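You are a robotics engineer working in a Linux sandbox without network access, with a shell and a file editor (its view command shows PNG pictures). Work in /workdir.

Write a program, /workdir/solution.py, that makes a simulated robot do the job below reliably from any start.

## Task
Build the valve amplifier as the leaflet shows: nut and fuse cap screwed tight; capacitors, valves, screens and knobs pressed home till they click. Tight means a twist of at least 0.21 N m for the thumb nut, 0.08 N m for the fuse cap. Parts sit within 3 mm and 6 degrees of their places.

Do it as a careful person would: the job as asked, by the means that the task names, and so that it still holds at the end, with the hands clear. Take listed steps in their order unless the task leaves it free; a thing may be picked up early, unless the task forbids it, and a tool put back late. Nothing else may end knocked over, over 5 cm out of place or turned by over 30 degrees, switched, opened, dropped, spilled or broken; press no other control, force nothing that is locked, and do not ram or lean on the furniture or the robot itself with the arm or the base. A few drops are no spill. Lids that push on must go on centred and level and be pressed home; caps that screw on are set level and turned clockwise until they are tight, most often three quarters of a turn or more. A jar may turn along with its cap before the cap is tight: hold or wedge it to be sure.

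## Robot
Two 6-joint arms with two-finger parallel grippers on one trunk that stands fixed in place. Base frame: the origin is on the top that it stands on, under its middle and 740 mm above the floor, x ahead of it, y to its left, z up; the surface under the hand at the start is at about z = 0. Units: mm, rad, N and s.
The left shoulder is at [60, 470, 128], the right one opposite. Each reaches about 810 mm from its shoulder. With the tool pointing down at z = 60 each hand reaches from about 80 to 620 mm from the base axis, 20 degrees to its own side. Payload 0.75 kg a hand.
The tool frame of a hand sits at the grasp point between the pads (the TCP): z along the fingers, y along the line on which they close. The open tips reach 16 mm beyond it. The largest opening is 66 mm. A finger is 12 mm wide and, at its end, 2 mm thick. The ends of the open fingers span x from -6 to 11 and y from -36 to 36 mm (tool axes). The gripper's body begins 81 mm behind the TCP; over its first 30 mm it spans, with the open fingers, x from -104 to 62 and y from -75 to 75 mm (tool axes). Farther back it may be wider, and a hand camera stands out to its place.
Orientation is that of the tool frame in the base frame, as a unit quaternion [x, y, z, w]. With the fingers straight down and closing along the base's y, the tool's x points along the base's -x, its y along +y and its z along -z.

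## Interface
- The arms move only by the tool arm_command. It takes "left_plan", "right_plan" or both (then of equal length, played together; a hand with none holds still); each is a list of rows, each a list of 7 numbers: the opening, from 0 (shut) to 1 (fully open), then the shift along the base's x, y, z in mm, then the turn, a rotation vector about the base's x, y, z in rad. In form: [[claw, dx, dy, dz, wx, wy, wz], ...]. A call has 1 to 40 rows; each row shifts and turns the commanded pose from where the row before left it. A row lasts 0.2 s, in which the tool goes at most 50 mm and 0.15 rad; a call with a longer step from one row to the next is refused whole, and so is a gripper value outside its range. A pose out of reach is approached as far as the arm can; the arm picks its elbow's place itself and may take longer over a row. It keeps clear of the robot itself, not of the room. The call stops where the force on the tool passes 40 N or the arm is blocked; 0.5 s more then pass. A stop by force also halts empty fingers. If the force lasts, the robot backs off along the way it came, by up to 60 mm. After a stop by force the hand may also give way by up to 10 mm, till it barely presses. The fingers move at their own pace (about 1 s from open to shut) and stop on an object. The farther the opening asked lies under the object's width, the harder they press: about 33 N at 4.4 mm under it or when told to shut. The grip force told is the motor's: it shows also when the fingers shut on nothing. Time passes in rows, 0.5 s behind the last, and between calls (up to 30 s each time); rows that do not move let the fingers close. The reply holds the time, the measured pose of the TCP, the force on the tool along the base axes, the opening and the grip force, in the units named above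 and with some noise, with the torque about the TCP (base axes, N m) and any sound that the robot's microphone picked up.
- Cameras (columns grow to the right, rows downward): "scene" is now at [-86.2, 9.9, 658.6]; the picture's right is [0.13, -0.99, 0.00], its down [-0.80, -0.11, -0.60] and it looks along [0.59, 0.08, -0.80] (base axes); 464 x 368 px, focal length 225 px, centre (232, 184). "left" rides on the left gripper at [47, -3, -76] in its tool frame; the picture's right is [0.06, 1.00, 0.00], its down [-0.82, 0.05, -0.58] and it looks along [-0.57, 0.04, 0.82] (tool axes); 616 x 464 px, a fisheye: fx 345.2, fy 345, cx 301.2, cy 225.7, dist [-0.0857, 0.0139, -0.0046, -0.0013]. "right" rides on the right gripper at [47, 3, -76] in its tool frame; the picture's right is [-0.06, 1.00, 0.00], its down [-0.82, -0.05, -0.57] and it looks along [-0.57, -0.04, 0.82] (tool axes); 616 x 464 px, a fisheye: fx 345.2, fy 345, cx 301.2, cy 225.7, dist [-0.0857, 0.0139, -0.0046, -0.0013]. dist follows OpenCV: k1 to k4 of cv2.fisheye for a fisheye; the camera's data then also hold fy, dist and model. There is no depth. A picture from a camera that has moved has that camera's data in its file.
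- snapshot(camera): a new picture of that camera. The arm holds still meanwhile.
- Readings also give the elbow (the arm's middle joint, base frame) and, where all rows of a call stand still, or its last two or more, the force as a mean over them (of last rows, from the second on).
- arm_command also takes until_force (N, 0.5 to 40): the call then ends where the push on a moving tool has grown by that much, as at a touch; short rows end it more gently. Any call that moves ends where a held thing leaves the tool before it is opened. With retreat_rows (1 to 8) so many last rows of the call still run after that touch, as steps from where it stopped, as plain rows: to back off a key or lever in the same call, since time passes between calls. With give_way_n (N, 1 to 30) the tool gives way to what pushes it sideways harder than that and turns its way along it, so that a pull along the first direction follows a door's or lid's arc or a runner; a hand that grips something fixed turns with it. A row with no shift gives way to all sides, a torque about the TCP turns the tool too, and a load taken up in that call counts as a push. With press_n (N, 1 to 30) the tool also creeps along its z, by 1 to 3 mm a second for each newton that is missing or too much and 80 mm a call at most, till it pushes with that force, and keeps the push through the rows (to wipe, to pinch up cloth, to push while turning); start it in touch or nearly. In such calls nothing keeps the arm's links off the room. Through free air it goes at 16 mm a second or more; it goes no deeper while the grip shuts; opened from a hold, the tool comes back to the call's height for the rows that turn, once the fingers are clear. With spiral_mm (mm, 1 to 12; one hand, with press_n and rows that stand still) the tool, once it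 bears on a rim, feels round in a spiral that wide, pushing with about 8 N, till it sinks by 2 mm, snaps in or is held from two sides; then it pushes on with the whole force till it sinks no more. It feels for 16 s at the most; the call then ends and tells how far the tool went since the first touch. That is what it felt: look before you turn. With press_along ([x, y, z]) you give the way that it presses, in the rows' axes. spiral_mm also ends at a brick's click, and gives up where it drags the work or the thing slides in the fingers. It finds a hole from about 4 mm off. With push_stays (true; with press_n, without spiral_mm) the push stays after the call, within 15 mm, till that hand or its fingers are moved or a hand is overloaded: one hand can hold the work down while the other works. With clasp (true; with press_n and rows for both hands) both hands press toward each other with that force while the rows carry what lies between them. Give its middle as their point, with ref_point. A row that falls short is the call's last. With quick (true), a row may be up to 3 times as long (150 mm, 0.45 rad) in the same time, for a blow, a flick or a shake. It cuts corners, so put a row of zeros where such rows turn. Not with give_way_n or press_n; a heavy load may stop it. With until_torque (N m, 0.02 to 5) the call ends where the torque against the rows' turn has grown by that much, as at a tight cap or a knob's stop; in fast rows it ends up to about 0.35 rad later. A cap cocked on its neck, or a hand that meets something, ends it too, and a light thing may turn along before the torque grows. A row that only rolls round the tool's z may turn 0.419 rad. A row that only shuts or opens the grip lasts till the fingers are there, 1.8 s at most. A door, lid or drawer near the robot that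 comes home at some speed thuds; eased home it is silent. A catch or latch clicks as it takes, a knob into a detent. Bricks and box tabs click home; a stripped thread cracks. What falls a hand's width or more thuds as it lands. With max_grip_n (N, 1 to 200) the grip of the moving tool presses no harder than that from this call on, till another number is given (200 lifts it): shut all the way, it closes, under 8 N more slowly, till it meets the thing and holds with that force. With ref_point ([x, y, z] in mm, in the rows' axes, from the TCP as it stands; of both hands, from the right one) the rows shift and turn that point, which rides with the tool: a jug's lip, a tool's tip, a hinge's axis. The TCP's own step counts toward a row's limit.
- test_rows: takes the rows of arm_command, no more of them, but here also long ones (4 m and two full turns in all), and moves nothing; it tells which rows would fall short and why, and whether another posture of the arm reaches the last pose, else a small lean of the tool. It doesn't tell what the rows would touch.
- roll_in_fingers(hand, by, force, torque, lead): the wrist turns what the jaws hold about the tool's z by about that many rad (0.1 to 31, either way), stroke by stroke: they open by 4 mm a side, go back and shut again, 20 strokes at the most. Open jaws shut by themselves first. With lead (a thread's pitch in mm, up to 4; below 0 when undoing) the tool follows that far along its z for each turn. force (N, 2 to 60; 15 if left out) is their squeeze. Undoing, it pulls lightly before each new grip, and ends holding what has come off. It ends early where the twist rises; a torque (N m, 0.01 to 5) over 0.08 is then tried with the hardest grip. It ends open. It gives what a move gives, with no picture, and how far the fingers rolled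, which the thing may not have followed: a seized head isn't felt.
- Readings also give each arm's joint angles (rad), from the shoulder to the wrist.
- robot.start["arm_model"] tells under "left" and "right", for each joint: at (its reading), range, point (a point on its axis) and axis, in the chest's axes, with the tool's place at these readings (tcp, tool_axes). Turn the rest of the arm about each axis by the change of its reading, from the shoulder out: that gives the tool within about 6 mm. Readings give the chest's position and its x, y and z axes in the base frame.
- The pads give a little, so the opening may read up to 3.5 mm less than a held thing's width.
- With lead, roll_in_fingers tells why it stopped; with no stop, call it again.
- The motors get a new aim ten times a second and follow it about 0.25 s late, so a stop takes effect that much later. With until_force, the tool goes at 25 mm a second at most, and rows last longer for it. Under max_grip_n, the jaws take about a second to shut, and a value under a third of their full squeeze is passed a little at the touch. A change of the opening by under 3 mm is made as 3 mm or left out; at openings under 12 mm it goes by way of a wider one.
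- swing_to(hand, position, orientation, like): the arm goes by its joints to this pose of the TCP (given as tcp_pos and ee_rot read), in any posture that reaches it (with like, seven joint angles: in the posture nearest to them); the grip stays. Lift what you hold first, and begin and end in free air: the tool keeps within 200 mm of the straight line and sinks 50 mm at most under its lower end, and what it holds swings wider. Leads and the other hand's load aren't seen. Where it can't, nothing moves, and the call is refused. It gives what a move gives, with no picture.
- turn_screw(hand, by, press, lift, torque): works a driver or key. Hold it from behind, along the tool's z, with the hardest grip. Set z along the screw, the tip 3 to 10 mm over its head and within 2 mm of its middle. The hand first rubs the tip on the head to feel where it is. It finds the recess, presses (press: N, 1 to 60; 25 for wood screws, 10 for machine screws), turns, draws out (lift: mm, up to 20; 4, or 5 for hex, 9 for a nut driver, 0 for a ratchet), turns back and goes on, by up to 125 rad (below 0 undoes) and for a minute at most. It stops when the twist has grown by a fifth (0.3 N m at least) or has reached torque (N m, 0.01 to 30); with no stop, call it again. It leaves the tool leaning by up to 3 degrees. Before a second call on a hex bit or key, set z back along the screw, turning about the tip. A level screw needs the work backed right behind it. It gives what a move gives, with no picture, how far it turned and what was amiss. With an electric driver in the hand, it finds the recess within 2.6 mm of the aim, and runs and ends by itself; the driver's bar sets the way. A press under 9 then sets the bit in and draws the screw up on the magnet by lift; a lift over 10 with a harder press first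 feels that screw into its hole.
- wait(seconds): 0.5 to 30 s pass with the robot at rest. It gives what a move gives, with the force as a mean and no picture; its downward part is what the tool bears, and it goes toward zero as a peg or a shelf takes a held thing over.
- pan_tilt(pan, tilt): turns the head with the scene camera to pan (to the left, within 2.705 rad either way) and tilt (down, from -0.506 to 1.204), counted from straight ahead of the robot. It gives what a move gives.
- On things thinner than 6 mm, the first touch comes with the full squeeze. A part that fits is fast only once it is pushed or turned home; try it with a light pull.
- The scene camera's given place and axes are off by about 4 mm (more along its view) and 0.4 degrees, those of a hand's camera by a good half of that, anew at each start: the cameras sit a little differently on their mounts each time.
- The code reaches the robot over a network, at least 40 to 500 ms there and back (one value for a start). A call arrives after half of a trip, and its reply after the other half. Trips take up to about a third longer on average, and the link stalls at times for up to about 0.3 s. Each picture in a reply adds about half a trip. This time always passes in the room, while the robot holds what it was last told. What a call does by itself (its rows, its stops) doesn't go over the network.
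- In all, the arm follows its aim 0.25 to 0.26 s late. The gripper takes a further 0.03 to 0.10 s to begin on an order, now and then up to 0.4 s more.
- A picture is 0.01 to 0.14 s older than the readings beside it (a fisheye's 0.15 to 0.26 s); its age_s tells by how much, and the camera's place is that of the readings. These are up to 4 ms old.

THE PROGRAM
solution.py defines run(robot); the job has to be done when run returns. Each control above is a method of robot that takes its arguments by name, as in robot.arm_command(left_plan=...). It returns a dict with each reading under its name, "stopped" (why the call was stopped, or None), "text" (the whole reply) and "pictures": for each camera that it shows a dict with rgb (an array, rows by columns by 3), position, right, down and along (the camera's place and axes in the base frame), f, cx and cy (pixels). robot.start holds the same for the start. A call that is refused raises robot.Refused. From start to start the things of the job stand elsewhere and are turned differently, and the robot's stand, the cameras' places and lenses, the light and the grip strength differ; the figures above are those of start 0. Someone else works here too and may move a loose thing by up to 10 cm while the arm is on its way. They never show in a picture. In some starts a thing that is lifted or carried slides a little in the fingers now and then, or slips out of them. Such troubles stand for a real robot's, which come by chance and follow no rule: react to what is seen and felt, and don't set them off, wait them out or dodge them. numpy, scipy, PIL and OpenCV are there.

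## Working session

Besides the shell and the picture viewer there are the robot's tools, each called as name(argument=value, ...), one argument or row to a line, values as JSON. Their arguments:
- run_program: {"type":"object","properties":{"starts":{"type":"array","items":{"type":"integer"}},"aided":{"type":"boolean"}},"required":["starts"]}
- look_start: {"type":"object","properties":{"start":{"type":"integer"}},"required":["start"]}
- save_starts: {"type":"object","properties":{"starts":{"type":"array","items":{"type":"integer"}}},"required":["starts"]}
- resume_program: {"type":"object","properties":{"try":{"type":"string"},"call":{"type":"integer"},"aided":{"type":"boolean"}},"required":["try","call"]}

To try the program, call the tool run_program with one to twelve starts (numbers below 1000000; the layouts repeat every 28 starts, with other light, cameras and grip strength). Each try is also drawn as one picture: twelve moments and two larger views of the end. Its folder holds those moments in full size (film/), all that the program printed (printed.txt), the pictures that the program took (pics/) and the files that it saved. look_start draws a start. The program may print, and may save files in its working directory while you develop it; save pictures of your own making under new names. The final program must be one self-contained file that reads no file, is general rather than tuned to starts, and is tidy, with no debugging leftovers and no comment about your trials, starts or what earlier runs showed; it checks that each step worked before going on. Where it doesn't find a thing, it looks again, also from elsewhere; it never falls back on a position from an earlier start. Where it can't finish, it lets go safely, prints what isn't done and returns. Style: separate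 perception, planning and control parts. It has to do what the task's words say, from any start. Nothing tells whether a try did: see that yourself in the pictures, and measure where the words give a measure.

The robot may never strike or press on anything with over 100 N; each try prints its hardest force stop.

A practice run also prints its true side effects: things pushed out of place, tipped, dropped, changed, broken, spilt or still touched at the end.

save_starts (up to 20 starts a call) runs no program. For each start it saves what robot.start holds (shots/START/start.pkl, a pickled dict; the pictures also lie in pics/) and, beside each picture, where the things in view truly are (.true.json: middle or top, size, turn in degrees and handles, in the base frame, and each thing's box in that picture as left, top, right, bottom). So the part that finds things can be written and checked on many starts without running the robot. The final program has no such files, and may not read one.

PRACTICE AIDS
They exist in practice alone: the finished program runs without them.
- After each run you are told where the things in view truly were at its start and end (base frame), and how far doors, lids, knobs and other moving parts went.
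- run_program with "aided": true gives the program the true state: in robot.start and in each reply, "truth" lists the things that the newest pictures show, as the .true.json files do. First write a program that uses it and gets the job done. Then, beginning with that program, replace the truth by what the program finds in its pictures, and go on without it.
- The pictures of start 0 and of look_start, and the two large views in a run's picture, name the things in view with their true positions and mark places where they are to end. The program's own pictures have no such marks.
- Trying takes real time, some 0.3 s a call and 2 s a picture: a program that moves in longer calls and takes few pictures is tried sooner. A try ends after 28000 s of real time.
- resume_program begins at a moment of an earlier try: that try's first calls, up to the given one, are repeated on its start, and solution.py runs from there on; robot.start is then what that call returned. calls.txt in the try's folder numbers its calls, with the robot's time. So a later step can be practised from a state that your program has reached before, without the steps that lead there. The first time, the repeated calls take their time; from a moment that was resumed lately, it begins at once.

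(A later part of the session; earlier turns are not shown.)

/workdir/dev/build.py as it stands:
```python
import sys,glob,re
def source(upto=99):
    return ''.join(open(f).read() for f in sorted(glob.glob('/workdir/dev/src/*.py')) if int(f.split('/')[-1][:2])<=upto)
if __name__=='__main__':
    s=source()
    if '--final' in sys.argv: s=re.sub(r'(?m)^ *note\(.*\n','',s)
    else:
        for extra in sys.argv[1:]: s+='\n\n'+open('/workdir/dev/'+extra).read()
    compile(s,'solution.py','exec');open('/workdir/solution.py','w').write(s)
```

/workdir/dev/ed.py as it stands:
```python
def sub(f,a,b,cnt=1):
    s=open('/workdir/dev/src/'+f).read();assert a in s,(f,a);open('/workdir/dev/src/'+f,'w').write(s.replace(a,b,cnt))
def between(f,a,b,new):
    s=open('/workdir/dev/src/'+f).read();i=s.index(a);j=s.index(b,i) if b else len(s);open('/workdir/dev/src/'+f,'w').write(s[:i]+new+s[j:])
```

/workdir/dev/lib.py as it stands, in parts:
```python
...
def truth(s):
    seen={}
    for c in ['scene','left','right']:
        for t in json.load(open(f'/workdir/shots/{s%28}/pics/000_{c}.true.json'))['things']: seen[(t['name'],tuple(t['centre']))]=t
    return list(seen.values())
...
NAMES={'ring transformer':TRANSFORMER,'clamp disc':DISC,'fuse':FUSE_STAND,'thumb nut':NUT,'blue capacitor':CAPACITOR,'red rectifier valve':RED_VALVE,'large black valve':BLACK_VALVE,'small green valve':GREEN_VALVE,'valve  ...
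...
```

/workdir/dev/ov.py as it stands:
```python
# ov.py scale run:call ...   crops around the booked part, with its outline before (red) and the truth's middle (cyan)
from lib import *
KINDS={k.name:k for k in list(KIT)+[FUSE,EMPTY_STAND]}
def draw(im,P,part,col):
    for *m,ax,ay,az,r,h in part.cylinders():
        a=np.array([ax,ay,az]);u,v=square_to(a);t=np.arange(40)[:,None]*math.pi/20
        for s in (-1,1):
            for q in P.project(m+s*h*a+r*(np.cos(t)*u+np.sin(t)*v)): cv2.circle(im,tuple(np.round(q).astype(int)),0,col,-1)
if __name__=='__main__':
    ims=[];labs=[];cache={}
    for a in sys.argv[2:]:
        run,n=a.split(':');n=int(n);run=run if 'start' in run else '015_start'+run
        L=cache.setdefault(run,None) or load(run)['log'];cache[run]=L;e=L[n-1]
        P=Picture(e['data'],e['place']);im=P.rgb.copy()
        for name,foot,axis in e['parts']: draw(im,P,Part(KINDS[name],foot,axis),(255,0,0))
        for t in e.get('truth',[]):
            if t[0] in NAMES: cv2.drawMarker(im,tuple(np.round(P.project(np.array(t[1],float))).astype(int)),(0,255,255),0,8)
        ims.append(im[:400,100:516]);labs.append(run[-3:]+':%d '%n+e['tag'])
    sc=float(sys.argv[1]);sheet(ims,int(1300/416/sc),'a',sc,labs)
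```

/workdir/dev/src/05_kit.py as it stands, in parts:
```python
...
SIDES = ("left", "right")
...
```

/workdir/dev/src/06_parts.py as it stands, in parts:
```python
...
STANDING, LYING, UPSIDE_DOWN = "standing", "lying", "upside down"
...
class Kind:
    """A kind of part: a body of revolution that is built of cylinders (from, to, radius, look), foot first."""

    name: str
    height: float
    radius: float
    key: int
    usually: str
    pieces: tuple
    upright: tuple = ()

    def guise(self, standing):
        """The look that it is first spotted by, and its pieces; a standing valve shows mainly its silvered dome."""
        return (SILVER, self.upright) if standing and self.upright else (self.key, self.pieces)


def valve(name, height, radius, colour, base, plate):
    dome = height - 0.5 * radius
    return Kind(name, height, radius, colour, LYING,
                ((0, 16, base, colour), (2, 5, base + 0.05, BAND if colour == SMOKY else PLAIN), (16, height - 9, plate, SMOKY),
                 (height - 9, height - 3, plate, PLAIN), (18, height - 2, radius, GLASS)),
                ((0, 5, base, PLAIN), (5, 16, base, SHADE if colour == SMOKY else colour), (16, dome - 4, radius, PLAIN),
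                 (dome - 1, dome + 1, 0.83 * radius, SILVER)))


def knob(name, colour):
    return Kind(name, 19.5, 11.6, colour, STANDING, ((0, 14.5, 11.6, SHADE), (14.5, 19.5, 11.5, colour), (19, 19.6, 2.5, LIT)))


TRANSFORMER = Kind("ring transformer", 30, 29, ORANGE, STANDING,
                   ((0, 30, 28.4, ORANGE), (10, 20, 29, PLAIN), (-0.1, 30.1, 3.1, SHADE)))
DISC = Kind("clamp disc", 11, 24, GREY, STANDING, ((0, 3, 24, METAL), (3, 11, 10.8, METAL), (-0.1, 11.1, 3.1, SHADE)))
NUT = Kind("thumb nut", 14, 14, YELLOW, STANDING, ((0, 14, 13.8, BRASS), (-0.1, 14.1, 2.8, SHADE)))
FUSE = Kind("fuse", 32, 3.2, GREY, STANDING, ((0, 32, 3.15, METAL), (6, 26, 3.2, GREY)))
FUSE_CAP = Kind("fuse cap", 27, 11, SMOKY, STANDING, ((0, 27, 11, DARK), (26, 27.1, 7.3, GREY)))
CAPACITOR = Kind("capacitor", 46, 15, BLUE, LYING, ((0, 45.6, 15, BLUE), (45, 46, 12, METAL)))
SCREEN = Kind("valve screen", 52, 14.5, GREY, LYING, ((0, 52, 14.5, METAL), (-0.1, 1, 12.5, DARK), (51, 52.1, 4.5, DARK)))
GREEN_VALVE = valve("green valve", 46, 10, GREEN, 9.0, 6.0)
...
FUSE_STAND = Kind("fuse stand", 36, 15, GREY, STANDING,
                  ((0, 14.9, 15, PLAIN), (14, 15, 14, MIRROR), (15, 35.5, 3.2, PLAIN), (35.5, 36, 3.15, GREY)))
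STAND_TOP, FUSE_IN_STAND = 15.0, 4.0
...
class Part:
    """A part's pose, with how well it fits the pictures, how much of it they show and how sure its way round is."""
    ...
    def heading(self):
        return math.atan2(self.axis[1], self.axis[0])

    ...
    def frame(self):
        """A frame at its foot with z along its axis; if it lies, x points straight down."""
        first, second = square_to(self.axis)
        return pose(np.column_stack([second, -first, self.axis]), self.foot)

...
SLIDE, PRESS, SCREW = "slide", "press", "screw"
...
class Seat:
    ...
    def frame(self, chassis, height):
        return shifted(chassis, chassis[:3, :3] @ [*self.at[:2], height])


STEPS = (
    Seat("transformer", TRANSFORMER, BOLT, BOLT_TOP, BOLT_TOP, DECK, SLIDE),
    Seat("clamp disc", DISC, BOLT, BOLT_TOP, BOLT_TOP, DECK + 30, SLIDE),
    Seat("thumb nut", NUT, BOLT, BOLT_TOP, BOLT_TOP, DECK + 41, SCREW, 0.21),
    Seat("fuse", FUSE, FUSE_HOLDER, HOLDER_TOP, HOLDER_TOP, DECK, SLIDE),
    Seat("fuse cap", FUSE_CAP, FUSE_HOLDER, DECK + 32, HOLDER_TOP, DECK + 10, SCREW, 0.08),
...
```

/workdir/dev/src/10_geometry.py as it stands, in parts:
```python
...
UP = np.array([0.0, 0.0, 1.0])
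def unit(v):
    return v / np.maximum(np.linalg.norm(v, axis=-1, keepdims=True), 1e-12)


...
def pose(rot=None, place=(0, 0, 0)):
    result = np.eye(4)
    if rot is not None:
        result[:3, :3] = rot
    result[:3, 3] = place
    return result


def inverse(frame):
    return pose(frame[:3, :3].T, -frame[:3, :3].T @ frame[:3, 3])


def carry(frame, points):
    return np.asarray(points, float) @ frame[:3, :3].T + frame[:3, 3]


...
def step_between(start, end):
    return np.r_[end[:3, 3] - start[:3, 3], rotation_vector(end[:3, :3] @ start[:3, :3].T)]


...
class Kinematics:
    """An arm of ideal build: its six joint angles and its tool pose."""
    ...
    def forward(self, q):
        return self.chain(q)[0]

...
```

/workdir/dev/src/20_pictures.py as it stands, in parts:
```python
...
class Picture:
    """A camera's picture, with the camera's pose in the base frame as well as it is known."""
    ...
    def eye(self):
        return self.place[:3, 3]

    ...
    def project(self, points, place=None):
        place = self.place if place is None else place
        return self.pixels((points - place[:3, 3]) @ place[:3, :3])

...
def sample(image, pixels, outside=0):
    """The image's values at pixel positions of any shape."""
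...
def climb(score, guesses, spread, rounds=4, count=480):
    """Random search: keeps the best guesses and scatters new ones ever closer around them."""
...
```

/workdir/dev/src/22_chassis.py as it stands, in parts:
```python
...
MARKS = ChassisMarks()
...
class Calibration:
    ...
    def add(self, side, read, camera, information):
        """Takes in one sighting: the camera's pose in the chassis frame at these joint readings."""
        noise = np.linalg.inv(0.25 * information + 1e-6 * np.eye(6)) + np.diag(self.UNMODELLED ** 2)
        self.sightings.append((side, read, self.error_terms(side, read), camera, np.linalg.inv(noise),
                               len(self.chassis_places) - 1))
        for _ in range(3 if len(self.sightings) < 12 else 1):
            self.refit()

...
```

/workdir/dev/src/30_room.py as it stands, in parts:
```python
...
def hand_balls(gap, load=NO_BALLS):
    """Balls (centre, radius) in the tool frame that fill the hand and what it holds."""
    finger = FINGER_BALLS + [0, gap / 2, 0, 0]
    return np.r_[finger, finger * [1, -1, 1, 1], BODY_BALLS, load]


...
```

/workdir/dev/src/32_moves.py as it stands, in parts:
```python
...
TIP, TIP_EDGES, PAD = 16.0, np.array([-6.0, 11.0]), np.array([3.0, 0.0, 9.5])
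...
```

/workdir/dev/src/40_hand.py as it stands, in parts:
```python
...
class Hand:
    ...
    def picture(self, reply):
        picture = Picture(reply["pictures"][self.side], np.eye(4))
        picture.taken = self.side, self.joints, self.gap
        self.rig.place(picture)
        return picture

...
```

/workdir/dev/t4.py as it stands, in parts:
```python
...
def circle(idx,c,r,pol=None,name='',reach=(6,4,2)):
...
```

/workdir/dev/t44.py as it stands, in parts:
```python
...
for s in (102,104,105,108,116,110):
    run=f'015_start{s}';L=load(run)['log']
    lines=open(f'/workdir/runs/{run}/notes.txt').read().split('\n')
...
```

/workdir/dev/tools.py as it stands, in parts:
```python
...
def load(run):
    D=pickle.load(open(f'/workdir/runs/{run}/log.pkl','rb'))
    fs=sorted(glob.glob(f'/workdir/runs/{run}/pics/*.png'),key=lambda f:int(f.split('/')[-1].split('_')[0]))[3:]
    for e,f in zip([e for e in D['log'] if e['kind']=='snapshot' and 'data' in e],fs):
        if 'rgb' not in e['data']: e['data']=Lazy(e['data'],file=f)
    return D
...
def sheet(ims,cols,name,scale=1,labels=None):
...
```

```bash
cd /workdir/dev; cat > t46.py <<'EOF'
from lib import *
import glob,os
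for run in sorted(glob.glob('/workdir/runs/01[0-5]*')):
    if not os.path.exists(run+'/log.pkl'): continue
    L=load(os.path.basename(run))['log'];last=-9
    for i,e in enumerate(L):
        if 'out of reach' in e.get('text',''):
            side=e['text'].split()[0];side=side if side in SIDES else 'left' if 'left_plan' in e['args'] else 'right'
            A=Kinematics(side);q=np.array(e['o'][side+'_joint angles'])[[0,1,3,4,5,6]];T=A.forward(q)
            if i-last>3 or (i+1<len(L) and 'out of reach' not in L[i+1].get('text','')):
                B=hand_balls(e['o'][side+'_finger_gap']);c=carry(T,B[:,:3]);rad=np.hypot(*(c-A.shoulder)[:,:2].T)-B[:,3];k=rad.argmin()
                print(run[-12:],i+1,side,e['text'].split('(')[1][:48],'tcp',(T[:3,3]-A.shoulder*[1,1,0]).round(),'x',T[:3,0].round(1),'z',T[:3,2].round(1),'q',q.round(1),'near',rad[k].round(),c[k,2].round(),B[k,:3].round())
            last=i
EOF
python3 t46.py | cut -c1-250; python3 - <<'EOF'
import pickle
s=pickle.load(open('/workdir/shots/0/start.pkl','rb'));print([k for k in s if 'left' not in k and 'right' not in k]); print(s['arm_model']['left'])
EOF
```

```text
s/013_start0 87 left row 10: joint 5 at its end  tcp [ 280. -187.  304.] x [-0.8 -0.2  0.5] z [-0.5 -0.1 -0.9] q [0.4 0.2 1.2 0.4 2.2 0.8] near 300.0 361.0 [ 15.  51. -60.]
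s/013_start0 129 left row 10: joint 5 at its end  tcp [ 280. -378.  313.] x [-1. -0. -0.] z [ 0. -0. -1.] q [ 0.9  0.6  0.3 -0.   2.2  0.9] near 397.0 403.0 [  9.  60. -91.]
s/013_start0 136 left row 3: joint 5 at its end  tcp [ 280. -384.  304.] x [-1. -0. -0.] z [ 0. -0. -1.] q [ 0.9  0.7  0.3 -0.   2.2  1. ] near 402.0 395.0 [  9.  60. -91.]
/013_start23 87 left row 11: joint 5 at its end  tcp [ 280. -178.  302.] x [-0.8 -0.2  0.5] z [-0.5 -0.2 -0.8] q [0.4 0.2 1.2 0.4 2.2 0.8] near 295.0 359.0 [ 15.  51. -60.]
/013_start23 94 left row 3: joint 5 at its end  tcp [ 285. -164.  299.] x [-0.8 -0.3  0.6] z [-0.5 -0.2 -0.8] q [0.3 0.2 1.2 0.4 2.2 0.9] near 291.0 357.0 [ 15.  51. -60.]
s/013_start9 87 left row 10: joint 5 at its end  tcp [ 280. -182.  303.] x [-0.8 -0.2  0.5] z [-0.5 -0.1 -0.8] q [0.4 0.2 1.2 0.4 2.2 0.8] near 297.0 360.0 [ 15.  51. -60.]
s/013_start9 94 left row 4: joint 5 at its end  tcp [ 284. -159.  299.] x [-0.8 -0.3  0.6] z [-0.5 -0.2 -0.8] q [0.3 0.2 1.2 0.4 2.2 0.8] near 289.0 291.0 [ 8. 34. 14.]
s/013_start9 129 left row 10: joint 5 at its end  tcp [ 278. -377.  314.] x [-1.  0. -0.] z [ 0. -0. -1.] q [ 0.9  0.6  0.3 -0.   2.2  0.9] near 395.0 404.0 [  9.  60. -91.]
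s/013_start9 136 left row 3: joint 5 at its end  tcp [ 280. -384.  303.] x [-1. -0. -0.] z [ 0. -0. -1.] q [0.9 0.6 0.3 0.  2.2 1. ] near 402.0 394.0 [  9.  60. -91.]
s/014_start0 406 right row 1: joint 6 at its end  tcp [351. 405.  92.] x [ 0.6  0.8 -0. ] z [-0.1  0.  -1. ] q [0.8 0.7 0.9 0.  1.5 3.1] near 427.0 212.0 [ -86.  -10. -117.]
s/014_start0 416 right row 1: joint 6 at its end  tcp [353. 398.  76.] x [0.6 0.8 0. ] z [-0.  0. -1.] q [0.8 0.7 1.1 0.  1.4 3.1] near 417.0 191.0 [ -86.  -10. -117.]
s/014_start0 427 right row 1: joint 6 at its end  tcp [352. 401.  69.] x [0.6 0.8 0.1] z [-0.   0.1 -1. ] q [0.8 0.6 1.1 0.1 1.3 3.1] near 414.0 181.0 [ -86.  -10. -117.]
s/014_start0 435 right row 1: joint 6 at its end  tcp [353. 402.  63.] x [0.6 0.8 0.1] z [-0.   0.1 -1. ] q [0.8 0.7 1.1 0.1 1.3 3.1] near 417.0 176.0 [ -86.  -10. -117.]
s/014_start0 444 right row 2: joint 6 at its end  tcp [353. 402.  76.] x [ 0.6  0.8 -0. ] z [-0.  0. -1.] q [0.8 0.7 1.  0.  1.4 3.1] near 424.0 194.0 [ -86.  -10. -117.]
s/014_start0 446 right row 1: joint 6 at its end  tcp [353. 402.  77.] x [ 0.6  0.8 -0. ] z [-0.  0. -1.] q [0.8 0.7 1.  0.  1.4 3.1] near 424.0 194.0 [ -86.  -10. -117.]
s/014_start0 451 right row 2: joint 6 at its end  tcp [351. 400.  72.] x [ 0.6  0.8 -0. ] z [-0.  0. -1.] q [0.8 0.7 1.  0.  1.4 3.1] near 422.0 190.0 [ -86.  -10. -117.]
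s/014_start0 453 right row 1: joint 6 at its end  tcp [352. 400.  72.] x [ 0.6  0.8 -0. ] z [-0.  0. -1.] q [0.8 0.7 1.  0.  1.4 3.1] near 422.0 190.0 [ -86.  -10. -117.]
s/014_start0 462 right row 2: joint 6 at its end  tcp [353. 400.  71.] x [ 0.6  0.8 -0. ] z [-0.  0. -1.] q [0.8 0.7 1.  0.  1.4 3.1] near 422.0 189.0 [ -86.  -10. -117.]
s/014_start0 464 right row 1: joint 6 at its end  tcp [353. 400.  69.] x [ 0.6  0.8 -0. ] z [-0.  0. -1.] q [0.8 0.7 1.  0.  1.4 3.1] near 422.0 187.0 [ -86.  -10. -117.]
015_start101 747 left row 4: the arm would meet the robot's body; shor tcp [  53. -155.   43.] x [-0.7  0.1 -0.7] z [ 0.7  0.2 -0.6] q [ 2.   0.   2.6 -0.7  1.3  2.4] near 97.0 109.0 [  9.  60. -91.]
015_start101 749 left row 2: the arm would meet the robot's body; shor tcp [  53. -155.   42.] x [-0.7  0.1 -0.7] z [ 0.7  0.2 -0.6] q [ 2.   0.   2.6 -0.7  1.3  2.4] near 96.0 108.0 [  9.  60. -91.]
015_start101 760 left row 4: the arm would meet the robot's body; shor tcp [  45. -151.   72.] x [-0.7  0.2 -0.7] z [ 0.8  0.2 -0.6] q [ 2.1 -0.1  2.6 -0.6  1.4  2.3] near 94.0 137.0 [  9.  60. -91.]
015_start101 766 left row 1: the arm would meet the robot's body; shor tcp [  48. -150.   71.] x [-0.7  0.2 -0.7] z [ 0.8  0.2 -0.6] q [ 2.1 -0.1  2.6 -0.6  1.4  2.3] near 92.0 136.0 [  9.  60. -91.]
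015_start102 907 right row 11: the arm is stretched; short by 9.0 mm an tcp [244. 595. 117.] x [-0.4 -0.9 -0.3] z [ 0.1  0.3 -0.9] q [ 1.2  1.1  0.2 -0.   1.5  0. ] near 535.0 311.0 [   0.    0. -205.]
015_start104 494 left row 1: the arm is stretched; short by 11.0 mm an tcp [ 233. -510.  194.] x [-1.  -0.1 -0.1] z [ 0.1 -0.  -1. ] q [ 1.2  0.9  0.3 -0.1  1.9  1.2] near 474.0 281.0 [  9.  60. -91.]
015_start108 763 left row 6: the arm would meet the robot's body; shor tcp [105. -83. 101.] x [-1.   0.2 -0. ] z [ 0.  0. -1.] q [ 0.7 -0.7  2.6 -0.   1.3  0.6] near 82.0 184.0 [ 50.   0. -83.]
015_start108 771 left row 1: the arm would meet the robot's body; shor tcp [104. -81.  99.] x [-1.   0.2  0. ] z [ 0.  0. -1.] q [ 0.7 -0.7  2.6 -0.   1.3  0.6] near 81.0 182.0 [ 50.   0. -83.]
015_start108 780 left row 6: the arm would meet the robot's body; shor tcp [100. -89. 100.] x [-1.   0.2 -0. ] z [ 0.   0.1 -1. ] q [ 0.8 -0.7  2.6 -0.1  1.3  0.7] near 84.0 182.0 [ 50.   0. -83.]
015_start108 788 left row 1: the arm would meet the robot's body; shor tcp [ 99. -88.  99.] x [-1.   0.2 -0. ] z [ 0.   0.1 -1. ] q [ 0.8 -0.7  2.6 -0.1  1.3  0.7] near 83.0 181.0 [ 50.   0. -83.]
015_start108 795 left row 19: the arm would meet the robot's body; sho tcp [112. -74. 103.] x [-0.4  0.9  0. ] z [ 0.  0. -1.] q [ 0.6 -0.7  2.6 -0.   1.3 -0.5] near 82.0 187.0 [ 50.   0. -83.]
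015_start108 803 left row 1: the arm would meet the robot's body; shor tcp [111. -72. 101.] x [-0.4  0.9  0. ] z [ 0.  0. -1.] q [ 0.6 -0.7  2.6 -0.   1.3 -0.5] near 81.0 185.0 [ 50.   0. -83.]
015_start110 657 right row 20: the arm is stretched; short by 9.0 mm an tcp [213. 510. 162.] x [-0.4  0.9 -0.1] z [ 0. -0. -1.] q [ 1.2  0.9  0.3 -0.1  2.   2.3] near 468.0 284.0 [ -86.  -10. -117.]
015_start115 137 left row 21: the arm is stretched; short by 20.0 mm a tcp [ 202. -512.  175.] x [1.  0.2 0.2] z [ 0.2  0.1 -1. ] q [ 1.3  0.9  0.2 -0.3  2.  -1.8] near 472.0 264.0 [-14. -60. -91.]
015_start115 464 right row 1: the arm is stretched; short by 21.0 mm an tcp [109. 581. 204.] x [-0.9  0.4  0.2] z [-0.1  0.3 -1. ] q [1.3 0.9 0.3 0.2 1.8 1.8] near 490.0 276.0 [-14. -60. -91.]
015_start115 496 right row 1: joint 5 at its end  tcp [409. 252. 242.] x [ 0.4 -0.7  0.6] z [ 0.1 -0.6 -0.8] q [ 0.8  0.8  0.5 -0.7  2.2 -1.6] near 426.0 328.0 [  9.  60. -91.]
015_start116 487 left row 3: the arm would meet the robot's body; shor tcp [158.  22.  49.] x [-0.2  0.7  0.7] z [-0.1  0.7 -0.7] q [ 0.5 -0.1  2.6 -0.6  1.3 -0.5] near 100.0 121.0 [  9. -60. -91.]
015_start116 489 left row 1: the arm would meet the robot's body; shor tcp [157.  22.  49.] x [-0.2  0.7  0.7] z [-0.1  0.7 -0.7] q [ 0.5 -0.1  2.6 -0.6  1.3 -0.5] near 100.0 120.0 [  9. -60. -91.]
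015_start116 504 left row 2: the arm would meet the robot's body; shor tcp [157.  22.  50.] x [-0.2  0.7  0.7] z [-0.2  0.7 -0.7] q [ 0.5 -0.1  2.6 -0.5  1.3 -0.5] near 101.0 122.0 [  9. -60. -91.]
015_start116 506 left row 1: the arm would meet the robot's body; shor tcp [157.  23.  49.] x [-0.2  0.7  0.7] z [-0.1  0.7 -0.7] q [ 0.5 -0.1  2.6 -0.5  1.3 -0.5] near 101.0 120.0 [  9. -60. -91.]
015_start116 521 left row 2: the arm would meet the robot's body; shor tcp [158.  22.  50.] x [-0.2  0.7  0.7] z [-0.1  0.7 -0.7] q [ 0.5 -0.1  2.6 -0.6  1.3 -0.5] near 100.0 122.0 [  9. -60. -91.]
015_start116 523 left row 1: the arm would meet the robot's body; shor tcp [157.  23.  49.] x [-0.2  0.7  0.7] z [-0.1  0.7 -0.7] q [ 0.5 -0.1  2.6 -0.6  1.3 -0.5] near 99.0 120.0 [  9. -60. -91.]
['stopped', 'text', 't', 'chest position', 'chest axes', 'head pan, tilt', 'pictures', 'arm_model']
{'at': [0.93218, 0.42132, 0.0, 0.991, 0.00105, 1.74603, 0.92537], 'range': [[-3.05433, 3.05433], [-1.81514, 1.22173], [0.0, 0.0], [0.03491, 3.10669], [-3.05433, 3.05433], [-1.8326, 2.19911], [-3.05433, 3.05433]], 'point': [[60.0, 470.0, -48.0], [60.0, 470.0, 0.0], [60.0, 470.0, 0.0], [165.5, 327.9, 249.5], [283.2, 169.3, 281.0], [342.1, 90.0, 296.8], [340.9, 91.3, 192.1]], 'axis': [[0.0, 0.0, -1.0], [0.803, 0.596, 0.0], [0.0, 0.0, 0.0], [0.803, 0.596, 0.0], [-0.5885, 0.7929, -0.1579], [0.8031, 0.5959, -0.0011], [0.0107, -0.0127, 0.9999]], 'slides': [False, False, False, False, False, False, False], 'tcp': [340.0, 92.5, 97.1], 'tool_axes': [[-0.9999, 0.0063, 0.01], [0.0064, 0.9999, 0.0126], [-0.0099, 0.0127, -0.9999]]}
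```

```bash
cd /workdir/dev; cat > t46.py <<'EOF'
from lib import *
import glob,os
rows=[]
for run in sorted(glob.glob('/workdir/runs/01[0-5]*')+glob.glob('/workdir/runs/009*')):
    if not os.path.exists(run+'/log.pkl'): continue
    L=load(os.path.basename(run))['log']
    for i,e in enumerate(L):
        for side in SIDES:
            if side+'_plan' in e.get('args',{}) and side+'_joint angles' in e['o']:
                q=np.array(e['o'][side+'_joint angles'])[[0,1,3,4,5,6]]
                if q[2]>2.45: rows.append((round(q[2],2),int('robot' in e.get('text','')),run[-3:],tuple(q.round(1)[[1,3,4,5]].tolist())))
import collections
c=collections.Counter((float(r[0]),r[1],r[2]) for r in rows)
print(sorted(c.items()))
print([r for r in rows if r[0]>2.56 and not r[1]][:10])
EOF
python3 t46.py | cut -c1-2500
```

```text
[((2.45, 0, '110'), 1), ((2.46, 0, '101'), 3), ((2.46, 0, '115'), 1), ((2.47, 0, '101'), 1), ((2.47, 0, '110'), 1), ((2.47, 0, '115'), 1), ((2.47, 0, '116'), 2), ((2.48, 0, '101'), 3), ((2.48, 0, '110'), 1), ((2.48, 0, '116'), 2), ((2.49, 0, '116'), 1), ((2.5, 0, '101'), 3), ((2.5, 0, '116'), 2), ((2.51, 0, '101'), 1), ((2.51, 0, '116'), 1), ((2.52, 0, '108'), 1), ((2.52, 0, '115'), 1), ((2.52, 0, '116'), 5), ((2.53, 0, '110'), 3), ((2.53, 0, '116'), 1), ((2.54, 0, '102'), 1), ((2.54, 0, '110'), 1), ((2.55, 0, '101'), 1), ((2.55, 0, '105'), 1), ((2.55, 0, '116'), 1), ((2.56, 0, '105'), 1), ((2.56, 0, '116'), 10), ((2.57, 0, '101'), 2), ((2.57, 0, '102'), 2), ((2.57, 0, '108'), 1), ((2.57, 0, '115'), 1), ((2.57, 0, '116'), 4), ((2.57, 1, '101'), 1), ((2.57, 1, '116'), 7), ((2.58, 0, '101'), 1), ((2.58, 0, '102'), 3), ((2.58, 0, '108'), 2), ((2.58, 0, '110'), 1), ((2.58, 0, '115'), 1), ((2.58, 0, '116'), 3), ((2.58, 1, '101'), 6), ((2.58, 1, '116'), 2), ((2.59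, 0, '101'), 2), ((2.59, 0, '110'), 2), ((2.59, 0, '115'), 1), ((2.59, 0, '116'), 3), ((2.59, 1, '101'), 3), ((2.59, 1, '108'), 2), ((2.6, 0, '101'), 3), ((2.6, 0, '108'), 6), ((2.6, 0, '115'), 2), ((2.6, 1, '108'), 22), ((2.61, 0, '102'), 1), ((2.61, 0, '108'), 1), ((2.62, 0, '101'), 1), ((2.62, 0, '105'), 1), ((2.62, 0, '108'), 1), ((2.62, 0, '110'), 3), ((2.63, 0, '101'), 2), ((2.63, 0, '108'), 1), ((2.64, 0, '101'), 1), ((2.64, 0, '105'), 3), ((2.65, 0, '101'), 1), ((2.65, 0, '116'), 1), ((2.66, 0, '101'), 2), ((2.66, 0, '102'), 1), ((2.66, 0, '105'), 4), ((2.66, 0, '116'), 1), ((2.67, 0, '102'), 1), ((2.67, 0, '108'), 3), ((2.67, 0, '116'), 1), ((2.68, 0, '102'), 2), ((2.68, 0, '105'), 1), ((2.68, 0, '116'), 1), ((2.69, 0, '101'), 2), ((2.69, 0, '102'), 6), ((2.69, 0, '116'), 3), ((2.7, 0, '101'), 1), ((2.7, 0, '102'), 1), ((2.7, 0, '105'), 2), ((2.7, 0, 't23'), 1), ((2.71, 0, '102'), 1), ((2.71, 0, '105'), 1), ((2.72, 0, '101'), 5), ((2.72, 0, '102'), 3), ((2.73, 0, '102'), 2), ((2.73, 0, '105'), 2), ((2.74, 0, 't23'), 1), ((2.76, 0, '105'), 2), ((2.77, 0, '104'), 2), ((2.77, 0, '105'), 1), ((2.78, 0, '104'), 1), ((2.78, 0, '116'), 1), ((2.8, 0, '104'), 3), ((2.8, 0, '105'), 1), ((2.81, 0, '101'), 1), ((2.82, 0, '105'), 2), ((2.83, 0, '104'), 1), ((2.83, 0, '105'), 3), ((2.84, 0, '105'), 3), ((2.86, 0, '105'), 1), ((2.87, 0, '105'), 2), ((2.88, 0, '105'), 5), ((2.89, 0, '105'), 2), ((2.9, 0, '105'), 1), ((2.91, 0, '105'), 1)]
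[(np.float64(2.7), 0, 't23', (-0.4, 1.1, 0.9, 2.2)), (np.float64(2.74), 0, 't23', (-0.2, 1.5, 0.7, 2.3)), (np.float64(2.6), 0, '101', (-0.7, -0.0, 1.2, 0.0)), (np.float64(2.66), 0, '101', (-0.5, -0.0, 1.0, 0.1)), (np.float64(2.66), 0, '101', (-0.5, -0.0, 1.0, 0.1)), (np.float64(2.65), 0, '101', (-0.5, -0.0, 1.0, 0.1)), (np.float64(2.64), 0, '101', (-0.5, -0.0, 1.0, 0.1)), (np.float64(2.72), 0, '101', (-0.4, -0.0, 0.9, 0.1)), (np.float64(2.72), 0, '101', (-0.4, -0.0, 0.8, 0.1)), (np.float64(2.72), 0, '101', (-0.4, -0.0, 0.8, 0.1))]
```

```bash
cd /workdir/dev; cat > t47.py <<'EOF'
from lib import *
for s in (101,102,104,105,108,110,115,116):
    L=load(f'015_start{s}')['log'];out=[];snd=''
    for i,e in enumerate(L):
        if e['tag'].startswith('track'): snd=''
        if 'heard' in e.get('text',''): snd+=''.join(w[0] for w in e['text'].split('heard: ')[1].split('|')[0].replace(',',' ').split())
        if e['tag'].startswith('after'):
            seat=[x for x in STEPS if x.name==e['tag'][6:]][0]
            if seat.way!=PRESS and seat.kind is not FUSE_CAP: continue
            p=seat.frame(e['chassis'],40)[:3,3]
            last=None
            for f in L[i:]:
                c=[t for t in f.get('truth',[]) if NAMES.get(t[0]) is seat.kind and np.hypot(t[1][0]-p[0],t[1][1]-p[1])<16 and t[1][2]>45]
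                if c: last=c[0];break
            out.append('%s %s:%s/%s'%(seat.name.replace('screen V','S'),snd or '-',last and int(last[3][0]),last and last[2]))
    print(s,', '.join(out))
EOF
python3 t47.py; cat ../runs/015_start105/printed.txt | head; grep -n -B3 -A3 "heard: pop" ../runs/015_start105/notes.txt | sed -E 's/ +/ /g' | cut -c1-120
```

```text
101 fuse cap -:None/None, C1 s:40/0, C2 -:41/0, V2 s:40/0, V3 s:40/0, V4 s:40/0, S2 -:40/0, V1 s:None/None, V5 s:None/None, V6 -:None/None, GAIN s:None/None, TONE s:None/None, LEVEL s:None/None
102 fuse cap -:None/None, C2 s:40/0, V2 s:40/0, V3 s:40/0, V4 s:40/0, S2 s:40/0, S3 -:40/0, S4 -:40/0, V1 s:40/0, V5 s:40/0, V6 s:40/0, GAIN s:40/0
104 fuse cap -:None/None, C1 s:40/0, C2 s:40/0, V2 s:40/0, S2 -:40/0, S3 s:40/0
105 fuse cap -:None/None, C1 s:40/0, C2 s:40/0, V2 s:40/0, V3 s:40/0, V4 sps:40/0, S2 sps:40/0, S3 -:40/0, S4 -:40/0, V1 s:40/0, V5 s:40/0, V6 s:40/0, GAIN s:40/0, TONE s:None/None, LEVEL s:None/None
108 fuse cap -:None/None, C1 s:40/0, C2 s:40/0, V3 s:40/0, V4 s:40/0, S2 s:40/0, S3 -:40/0, S4 -:40/0, V5 s:40/0, V6 s:40/0, GAIN s:40/0, LEVEL s:None/None
110 fuse cap -:None/None, C1 s:40/0, C2 s:40/0, V2 s:40/0, V3 s:40/0, V4 s:40/0, S2 -:40/0, S3 -:40/0, S4 s:40/0, V1 s:40/0, V5 s:40/0, V6 s:40/0, GAIN s:40/0
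115 V2 s:40/0, V4 -:41/0, S2 -:40/0
116 fuse cap -:None/None, C1 s:40/0, C2 sps:40/0, V2 s:40/0, V3 s:40/0, S2 -:40/0, S3 -:40/0, S4 s:40/0, V1 s:40/0, V5 s:40/0, V6 s:40/0
GIVEN UP thumb nut
360-[552 1022s] heard: snap
361-[552 1022s] push 20 [ 0.1 -0. 0.3] [-0.3 -0.1] [ 5.8 -12.3 26.1] 17.90
362-[553 1024s] push 26 [-0.6 -0.1 -2. ] [-0.4 0.1] [ 5.6 -11.9 28. ] 17.70
363:[554 1026s] heard: pop
364-[554 1026s] push 32 [-3. -1.5 -7.6] [0.5 0.2] [-2.7 5.4 27.3] 16.70
365-[556 1030s] heard: snap
366-[559 1032s] ===== screen V2
--
397-[601 1116s] push 14 [-0.6 -0.5 0.3] [-0.1 -0.1] [ 3.4 -6. 19.9] 27.90
398-[602 1118s] push 20 [-2.8 -1.8 -5.1] [0.3 0.2] [ 4.6 -6.6 18. ] 27.90
399-[603 1120s] push 26 [ -4.9 -3. -10.6] [1.2 0.7] [ 6. -9.6 18.3] 27.90
400:[604 1122s] heard: pop
401-[604 1122s] push 32 [-13.6 -7.8 -23.1] [3.5 2. ] [ 1.1 -2.4 16.6] 24.50
402-[606 1125s] heard: snap
403-[609 1128s] ===== screen V3
```

```bash
cd /workdir/dev; grep -n "track 0.00\|track 0.6" ../runs/015_start1{01,08,10}/notes.txt | cut -c17-90; cat > t48.py <<'EOF'
from ov import *
ims=[];labs=[]
for a in sys.argv[1:]:
    run,n=a.split(':');e=load('015_start'+run)['log'][int(n)-1]
    P=Picture(e['data'],e['place']);im=P.rgb.copy()
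    for q in P.project(carry(e['chassis'],MARKS.points)): cv2.circle(im,tuple(np.round(q).astype(int)),1,(255,0,0),-1)
    ims.append(im);labs.append(a)
sheet(ims,2,'a',0.8,labs)
EOF
python3 t48.py 108:618 101:433
```

```text
t101/notes.txt:287:[433 872s] track 0.00 shift [0. 0. 0.]
t108/notes.txt:469:[617 1189s] track 0.00 shift [0. 0. 0.]
t108/notes.txt:470:[617 1189s] track 0.00 shift [-3.5 -6.   0. ]
t110/notes.txt:519:[741 1499s] track 0.63 shift [0.4 1.2 1.2]
```

```bash
cd /workdir/dev; python3 t48.py 108:617 101:433
```

```text
(no output)
```

View /workdir/v/a.png

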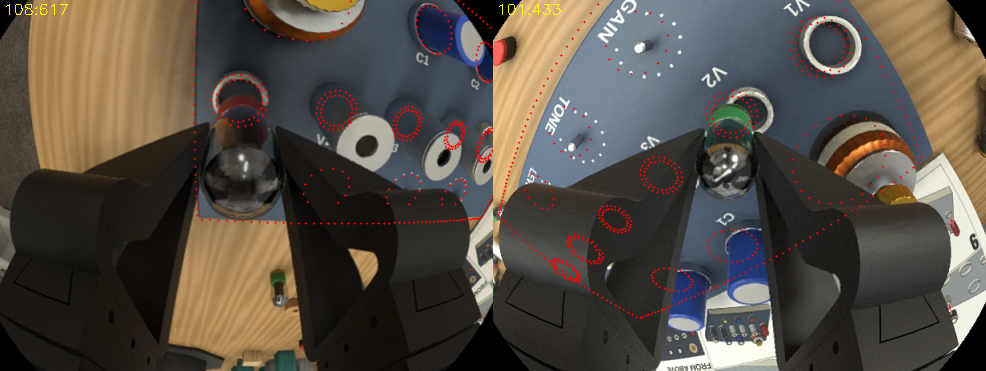

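```bash
cd /workdir/dev
python3 - <<'EOF'
from lib import *
seen={}
for s in range(0,28,3):
    for t in truth(s):
        if t['name'] in NAMES: seen.setdefault(t['name'],set()).add(tuple(t['size']))
print(seen)
EOF
cat > t49.py <<'EOF'
from ov import *
ims=[];labs=[];seen=set()
for s in (101,110,108,116):
  L=load(f'015_start{s}')['log']
  for i,e in enumerate(L):
    if e['tag'].startswith('look'):
        P=Picture(e['data'],e['place'])
        c=[Part(KINDS[n],f,a) for n,f,a in e['parts']];c=min(c,key=lambda p:np.linalg.norm(p.middle-e['tool'][e['side']][:3,3]))
        if c.state==LYING and c.kind.name not in seen and abs(unit(P.eye-c.middle)@c.axis)<0.3:
            seen.add(c.kind.name)
            u,v=np.meshgrid(np.arange(-8,92,0.2),np.arange(-20,20,0.2));side=unit(np.cross(P.eye-c.middle,c.axis))
            ims.append(np.uint8(np.clip(sample(P.rgb.astype(np.float32),P.project(c.foot+u[...,None]*c.axis+v[...,None]*side))*1.3,0,255)));labs.append(c.kind.name)
            for x in range(40,500,50): ims[-1][-8:,x]=255
sheet(ims,2,'a',1,labs)
EOF
python3 t49.py
```

```text
{'ring transformer': {(58.0, 58.0, 30.0)}, 'clamp disc': {(48.0, 48.0, 11.0)}, 'fuse': {(6.0, 6.0, 32.0)}, 'thumb nut': {(28.0, 28.0, 14.0)}, 'blue capacitor': {(30.0, 30.0, 46.0)}, 'red rectifier valve': {(26.0, 26.0, 62.0)}, 'large black valve': {(31.0, 31.0, 80.0)}, 'small green valve': {(20.0, 20.0, 46.0)}, 'valve screen': {(29.0, 29.0, 52.0)}}
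```

View /workdir/v/a.png

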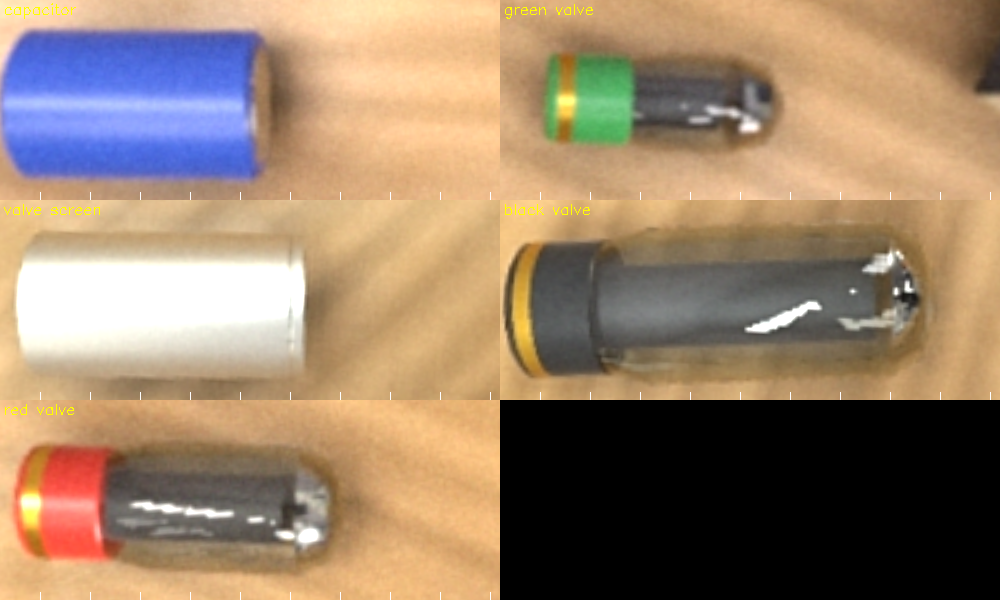

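```bash
cd /workdir/dev; cat > src/27_edges.py <<'EOF'


# =====================================================================================================
# Perception: a part's exact pose, from its edges in a close picture
# =====================================================================================================

@lru_cache(maxsize=2)
def edge_field(picture, blur):
    """At each pixel, the doubled angle of the edge there as a vector that is the longer the sharper the edge is."""
    image = cv2.GaussianBlur(np.log(picture.rgb + np.float32(12)), (0, 0), blur)
    dx, dy = (cv2.Sobel(image, -1, *order, scale=blur / 8) for order in ((1, 0), (0, 1)))
    doubled = np.dstack([(dy * dy - dx * dx).sum(-1), -2 * (dx * dy).sum(-1)])
    return doubled / (np.linalg.norm(doubled, axis=-1, keepdims=True) + 0.001) ** 0.75


def outline(kind, eye):
    """Points on the edges that an eye sees of a part, and the edges' directions, all in the part's frame."""
    points, along = [], []
    for height, radius in kind.rims:
        angles = np.linspace(0, 2 * math.pi, 16 + int(2 * radius), endpoint=False)
        ring = np.c_[np.cos(angles), np.sin(angles), 0 * angles]
        points.append(radius * ring + UP * height)
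        along.append(np.cross(UP, ring))
    for low, high, radius in kind.walls:
        heights = np.arange(low + 1, high, 2.5)[:, None]
        for side in (-1, 1) * int(np.hypot(*eye[:2]) > 1.5 * radius):
            points.append(radius * heading(math.atan2(eye[1], eye[0]) + side * math.acos(radius / np.hypot(*eye[:2]))) + UP * heights)
            along.append(UP + 0 * heights)
    points, along = np.concatenate(points), np.concatenate(along)
    rays = points + unit(eye - points) * np.arange(1, 60, 1.0)[:, None, None]
    radii, heights = np.hypot(rays[..., 0], rays[..., 1]), rays[..., 2]
    hidden = np.any([(radii < radius - 0.3) & (low + 0.2 < heights) & (heights < high - 0.2) for low, high, radius in kind.walls], (0, 1))
    return points[~hidden], along[~hidden]


def fit_edges(picture, kind, frame, motions, pivot, blocked):
    """Moves a part's frame till its edges lie on those of the picture; returns it with how sharp they are there.

    The rows of motions are the likely shifts and turns about the pivot.
    """
    def moved(guesses):
        steps = guesses @ motions
        turns = Rotation.from_rotvec(steps[:, 3:]).as_matrix()
        return turns @ frame[:3, :3], pivot + steps[:, :3] + turns @ (frame[:3, 3] - pivot)

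    reach = np.abs(motions[:, :3]).sum(1) + np.abs(motions[:, 3:]).sum(1) * kind.height / 2
    pixel = np.linalg.norm(pivot - picture.eye) / picture.focal[0]
    best, random = np.zeros(len(motions)), np.random.default_rng(0)
    for blur, count, spread in ((2.5, 1500, np.full(len(best), 1.4)), (1.0, 200, np.minimum(2.5 * pixel / reach, 1))):
        here = pose(*(value[0] for value in moved(best[None])))
        points, along = outline(kind, carry(inverse(here), picture.eye))
        pixels = picture.project(carry(here, points))
        free = sample(blocked, pixels, 1) == 0
        if free.sum() < 12:
            return frame, 0.0
        x, y = unit(picture.project(carry(here, points + 0.1 * along)) - pixels)[free].T
        doubled, points, edges = np.c_[x * x - y * y, 2 * x * y], points[free], edge_field(picture, blur)

        def responses(guesses):
            rots, feet = moved(guesses)
            return (sample(edges, picture.project(points @ np.swapaxes(rots, 1, 2) + feet[:, None])) * doubled).sum(-1)

        best, _ = climb(lambda guesses: responses(guesses).mean(1) - 0.002 * (guesses ** 2).sum(1),
                        best + random.normal(size=(count, len(best))) * spread, np.minimum(blur * pixel / reach, 1), 4, 150)
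    return pose(*(value[0] for value in moved(best[None]))), float(np.clip(responses(best[None]) / 0.25, -1, 1).mean())
EOF
python3 - <<'EOF'
from ed import *
sub('06_parts.py','''    """A kind of part: a body of revolution that is built of cylinders (from, to, radius, look), foot first."""
''','''    """A kind of part: a body of revolution that is built of cylinders (from, to, radius, look), foot first.

    Its sharp edges are the outlines of its walls (from, to, radius) and its rims (height, radius).
    """
''')
sub('06_parts.py','''    pieces: tuple
''','''    pieces: tuple
    walls: tuple = ()
    rims: tuple = ()
''')
sub('06_parts.py','''(18, height - 2, radius, GLASS)),
''','''(18, height - 2, radius, GLASS)),
                ((0, 16, base), (16, height - 0.8 * radius, plate), (dome - 2, dome + 1, 0.8 * radius)),
                ((0, base), (2, base), (5, base), (16, base), (dome - 2, 0.85 * radius)),
''')
sub('06_parts.py','''(19, 19.6, 2.5, LIT)))''','''(19, 19.6, 2.5, LIT)),
                ((0, 19.5, 11.5),), ((0, 11.5), (14.5, 11.5), (19.3, 11)))''')
sub('06_parts.py','''(-0.1, 30.1, 3.1, SHADE)))''','''(-0.1, 30.1, 3.1, SHADE)),
                   ((4, 26, 28.4), (0, 30, 20)), ((30, 3.3), (10, 29), (20, 29), (27, 27.5)))''')
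sub('06_parts.py','''(-0.1, 11.1, 3.1, SHADE)))''','''(-0.1, 11.1, 3.1, SHADE)),
            ((0, 3, 24), (3, 11, 10.8)), ((3, 24), (11, 10.8), (11, 3.3)))''')
sub('06_parts.py','''(-0.1, 14.1, 2.8, SHADE)))''','''(-0.1, 14.1, 2.8, SHADE)),
           ((0, 14, 13.8),), ((0, 13.8), (14, 13.6), (14, 2.8)))''')
sub('06_parts.py','''(6, 26, 3.2, GREY)))''','''(6, 26, 3.2, GREY)),
            ((0, 32, 3.15),), ((0, 3.15), (6, 3.15), (26, 3.15), (32, 3.15)))''')
sub('06_parts.py','''(26, 27.1, 7.3, GREY)))''','''(26, 27.1, 7.3, GREY)),
                ((0, 27, 11),), ((0, 11), (26.5, 10.8), (27, 7.3)))''')
sub('06_parts.py','''(45, 46, 12, METAL)))''','''(45, 46, 12, METAL)),
                 ((0, 46, 15),), ((0.5, 15), (45, 15), (46, 12)))''')
sub('06_parts.py','''(51, 52.1, 4.5, DARK)))''','''(51, 52.1, 4.5, DARK)),
              ((0, 52, 14.5),), ((0, 14.5), (0, 12.5), (52, 14.4), (52, 5.3)))''')
sub('06_parts.py','''(35.5, 36, 3.15, GREY)))''','''(35.5, 36, 3.15, GREY)),
                  ((0, 15, 15), (15, 36, 3.15)), ((0, 15), (15, 15), (30, 3.15), (36, 3.15)))''')
EOF
cat > t50.py <<'EOF'
# in-hand fits on all hover pictures; profile images
from ov import *
import collections
RUNS15=['015_start%d'%s for s in (101,102,104,105,108,110,116)]
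def held_fit(e):
    P=Picture(e['data'],e['mount']);K=KINDS[e['state']['kind']];H=e['state']['held']
    M=np.array([[2,0,0,0,0,0],[0,0.4,0,0,0,0],[0,0,2.5,0,0,0],[0,0,0,0,0.02,0]],float)
    F,sh=fit_edges(P,K,H,M,PAD,P.blocked);return P,K,H,F,sh
if __name__=='__main__':
  prof=collections.defaultdict(list);res=collections.defaultdict(list)
  for run in RUNS15:
    L=load(run)['log']
    for i,e in enumerate(L):
        if e['tag'].startswith(('track','put')):
            t0=time.time();P,K,H,F,sh=held_fit(e);name=K.name if 'knob' not in K.name else 'knob'
            T=e['tool'][e['side']];mid=lambda F:(T@F@[0,0,K.height/2,1])[:3]
            tr=[t for t in e['truth'] if t[0] in NAMES and np.linalg.norm(np.array(t[1])-mid(F))<15]
            d=step_between(H,F);c=inverse(H)@F@[0,0,K.height/2,1]-[0,0,K.height/2,1]
            res[name].append((run[-3:],i+1,e['tag'][:3],sh,*(H[:3,:3]@c[:3]),d[4]*57.3,*((mid(H)[2]-tr[0][1][2],mid(F)[2]-tr[0][1][2]) if tr else (np.nan,np.nan))))
  for k,v in res.items():
    a=np.array([r[3:] for r in v],float);print(k.ljust(16),len(v),'sharp',np.percentile(a[:,0],[0,50]),'dx dy dz pitch zerr0 zerr1 med',np.nanmedian(a[:,1:],0).round(1),'sd',np.nanstd(a[:,1:],0).round(1))
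  print(time.time()-t0);pickle.dump(dict(res),open('/tmp/res50.pkl','wb'))
EOF
OMP_NUM_THREADS=1 python3 t50.py
```

```text
ring transformer 7 sharp [0.71 0.93] dx dy dz pitch zerr0 zerr1 med [-0.4 -0.  -0.4 -1.8 -0.9 -0.3] sd [0.6 0.1 2.  1.1 1.6 1. ]
clamp disc       7 sharp [0.62 0.65] dx dy dz pitch zerr0 zerr1 med [-0.1  0.  -0.4 -0.3 -0.6  0. ] sd [0.8 0.1 1.1 0.5 0.5 1. ]
thumb nut        13 sharp [0.73 0.8 ] dx dy dz pitch zerr0 zerr1 med [-1.6 -0.1  2.4 -2.2  0.4 -2.1] sd [1.  0.2 1.7 0.7 0.7 1.8]
fuse             7 sharp [0.55 0.76] dx dy dz pitch zerr0 zerr1 med [-0.6 -0.   1.7 -1.2 -0.3 -1. ] sd [2.3 0.2 3.2 2.1 1.6 4. ]
fuse cap         12 sharp [0.68 0.79] dx dy dz pitch zerr0 zerr1 med [-1.7 -0.   2.4  0.8  nan  nan] sd [0.4 0.1 1.4 0.6 nan nan]
capacitor        28 sharp [0.44 0.91] dx dy dz pitch zerr0 zerr1 med [-0.3 -0.   0.4  0.   0.2 -0.4] sd [1.8 0.1 2.7 1.5 1.4 1.7]
green valve      41 sharp [0.42 0.73] dx dy dz pitch zerr0 zerr1 med [ 0.4 -0.1  3.3 -0.5 -0.1 -1.6] sd [3.1 0.6 3.2 1.7 2.1 3. ]
valve screen     43 sharp [0.54 0.86] dx dy dz pitch zerr0 zerr1 med [-0.2 -0.  -0.3 -0.2 -0.2 -0.3] sd [0.7 0.2 1.6 1.7 1.3 1.2]
red valve        12 sharp [0.59 0.74] dx dy dz pitch zerr0 zerr1 med [ 1.5  0.   4.6 -0.5 -0.1 -2.8] sd [3.3 0.4 3.3 1.8 1.8 4.3]
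black valve      25 sharp [0.35 0.7 ] dx dy dz pitch zerr0 zerr1 med [ 1.  -0.1 -0.8  0.1  0.7  1.3] sd [2.4 0.5 3.8 1.4 3.3 5.2]
knob             12 sharp [0.85 0.87] dx dy dz pitch zerr0 zerr1 med [-1.9 -0.   2.2  0.7  0.4 -2.4] sd [0.7 0.2 1.4 1.3 0.5 1.4]
0.15209555625915527/workdir/dev/t50.py:21: RuntimeWarning: All-NaN slice encountered
  a=np.array([r[3:] for r in v],float);print(k.ljust(16),len(v),'sharp',np.percentile(a[:,0],[0,50]),'dx dy dz pitch zerr0 zerr1 med',np.nanmedian(a[:,1:],0).round(1),'sd',np.nanstd(a[:,1:],0).round(1))
numpy/lib/_nanfunctions_impl.py:2015: RuntimeWarning: Degrees of freedom <= 0 for slice.
  var = nanvar(a, axis=axis, dtype=dtype, out=out, ddof=ddof,
```

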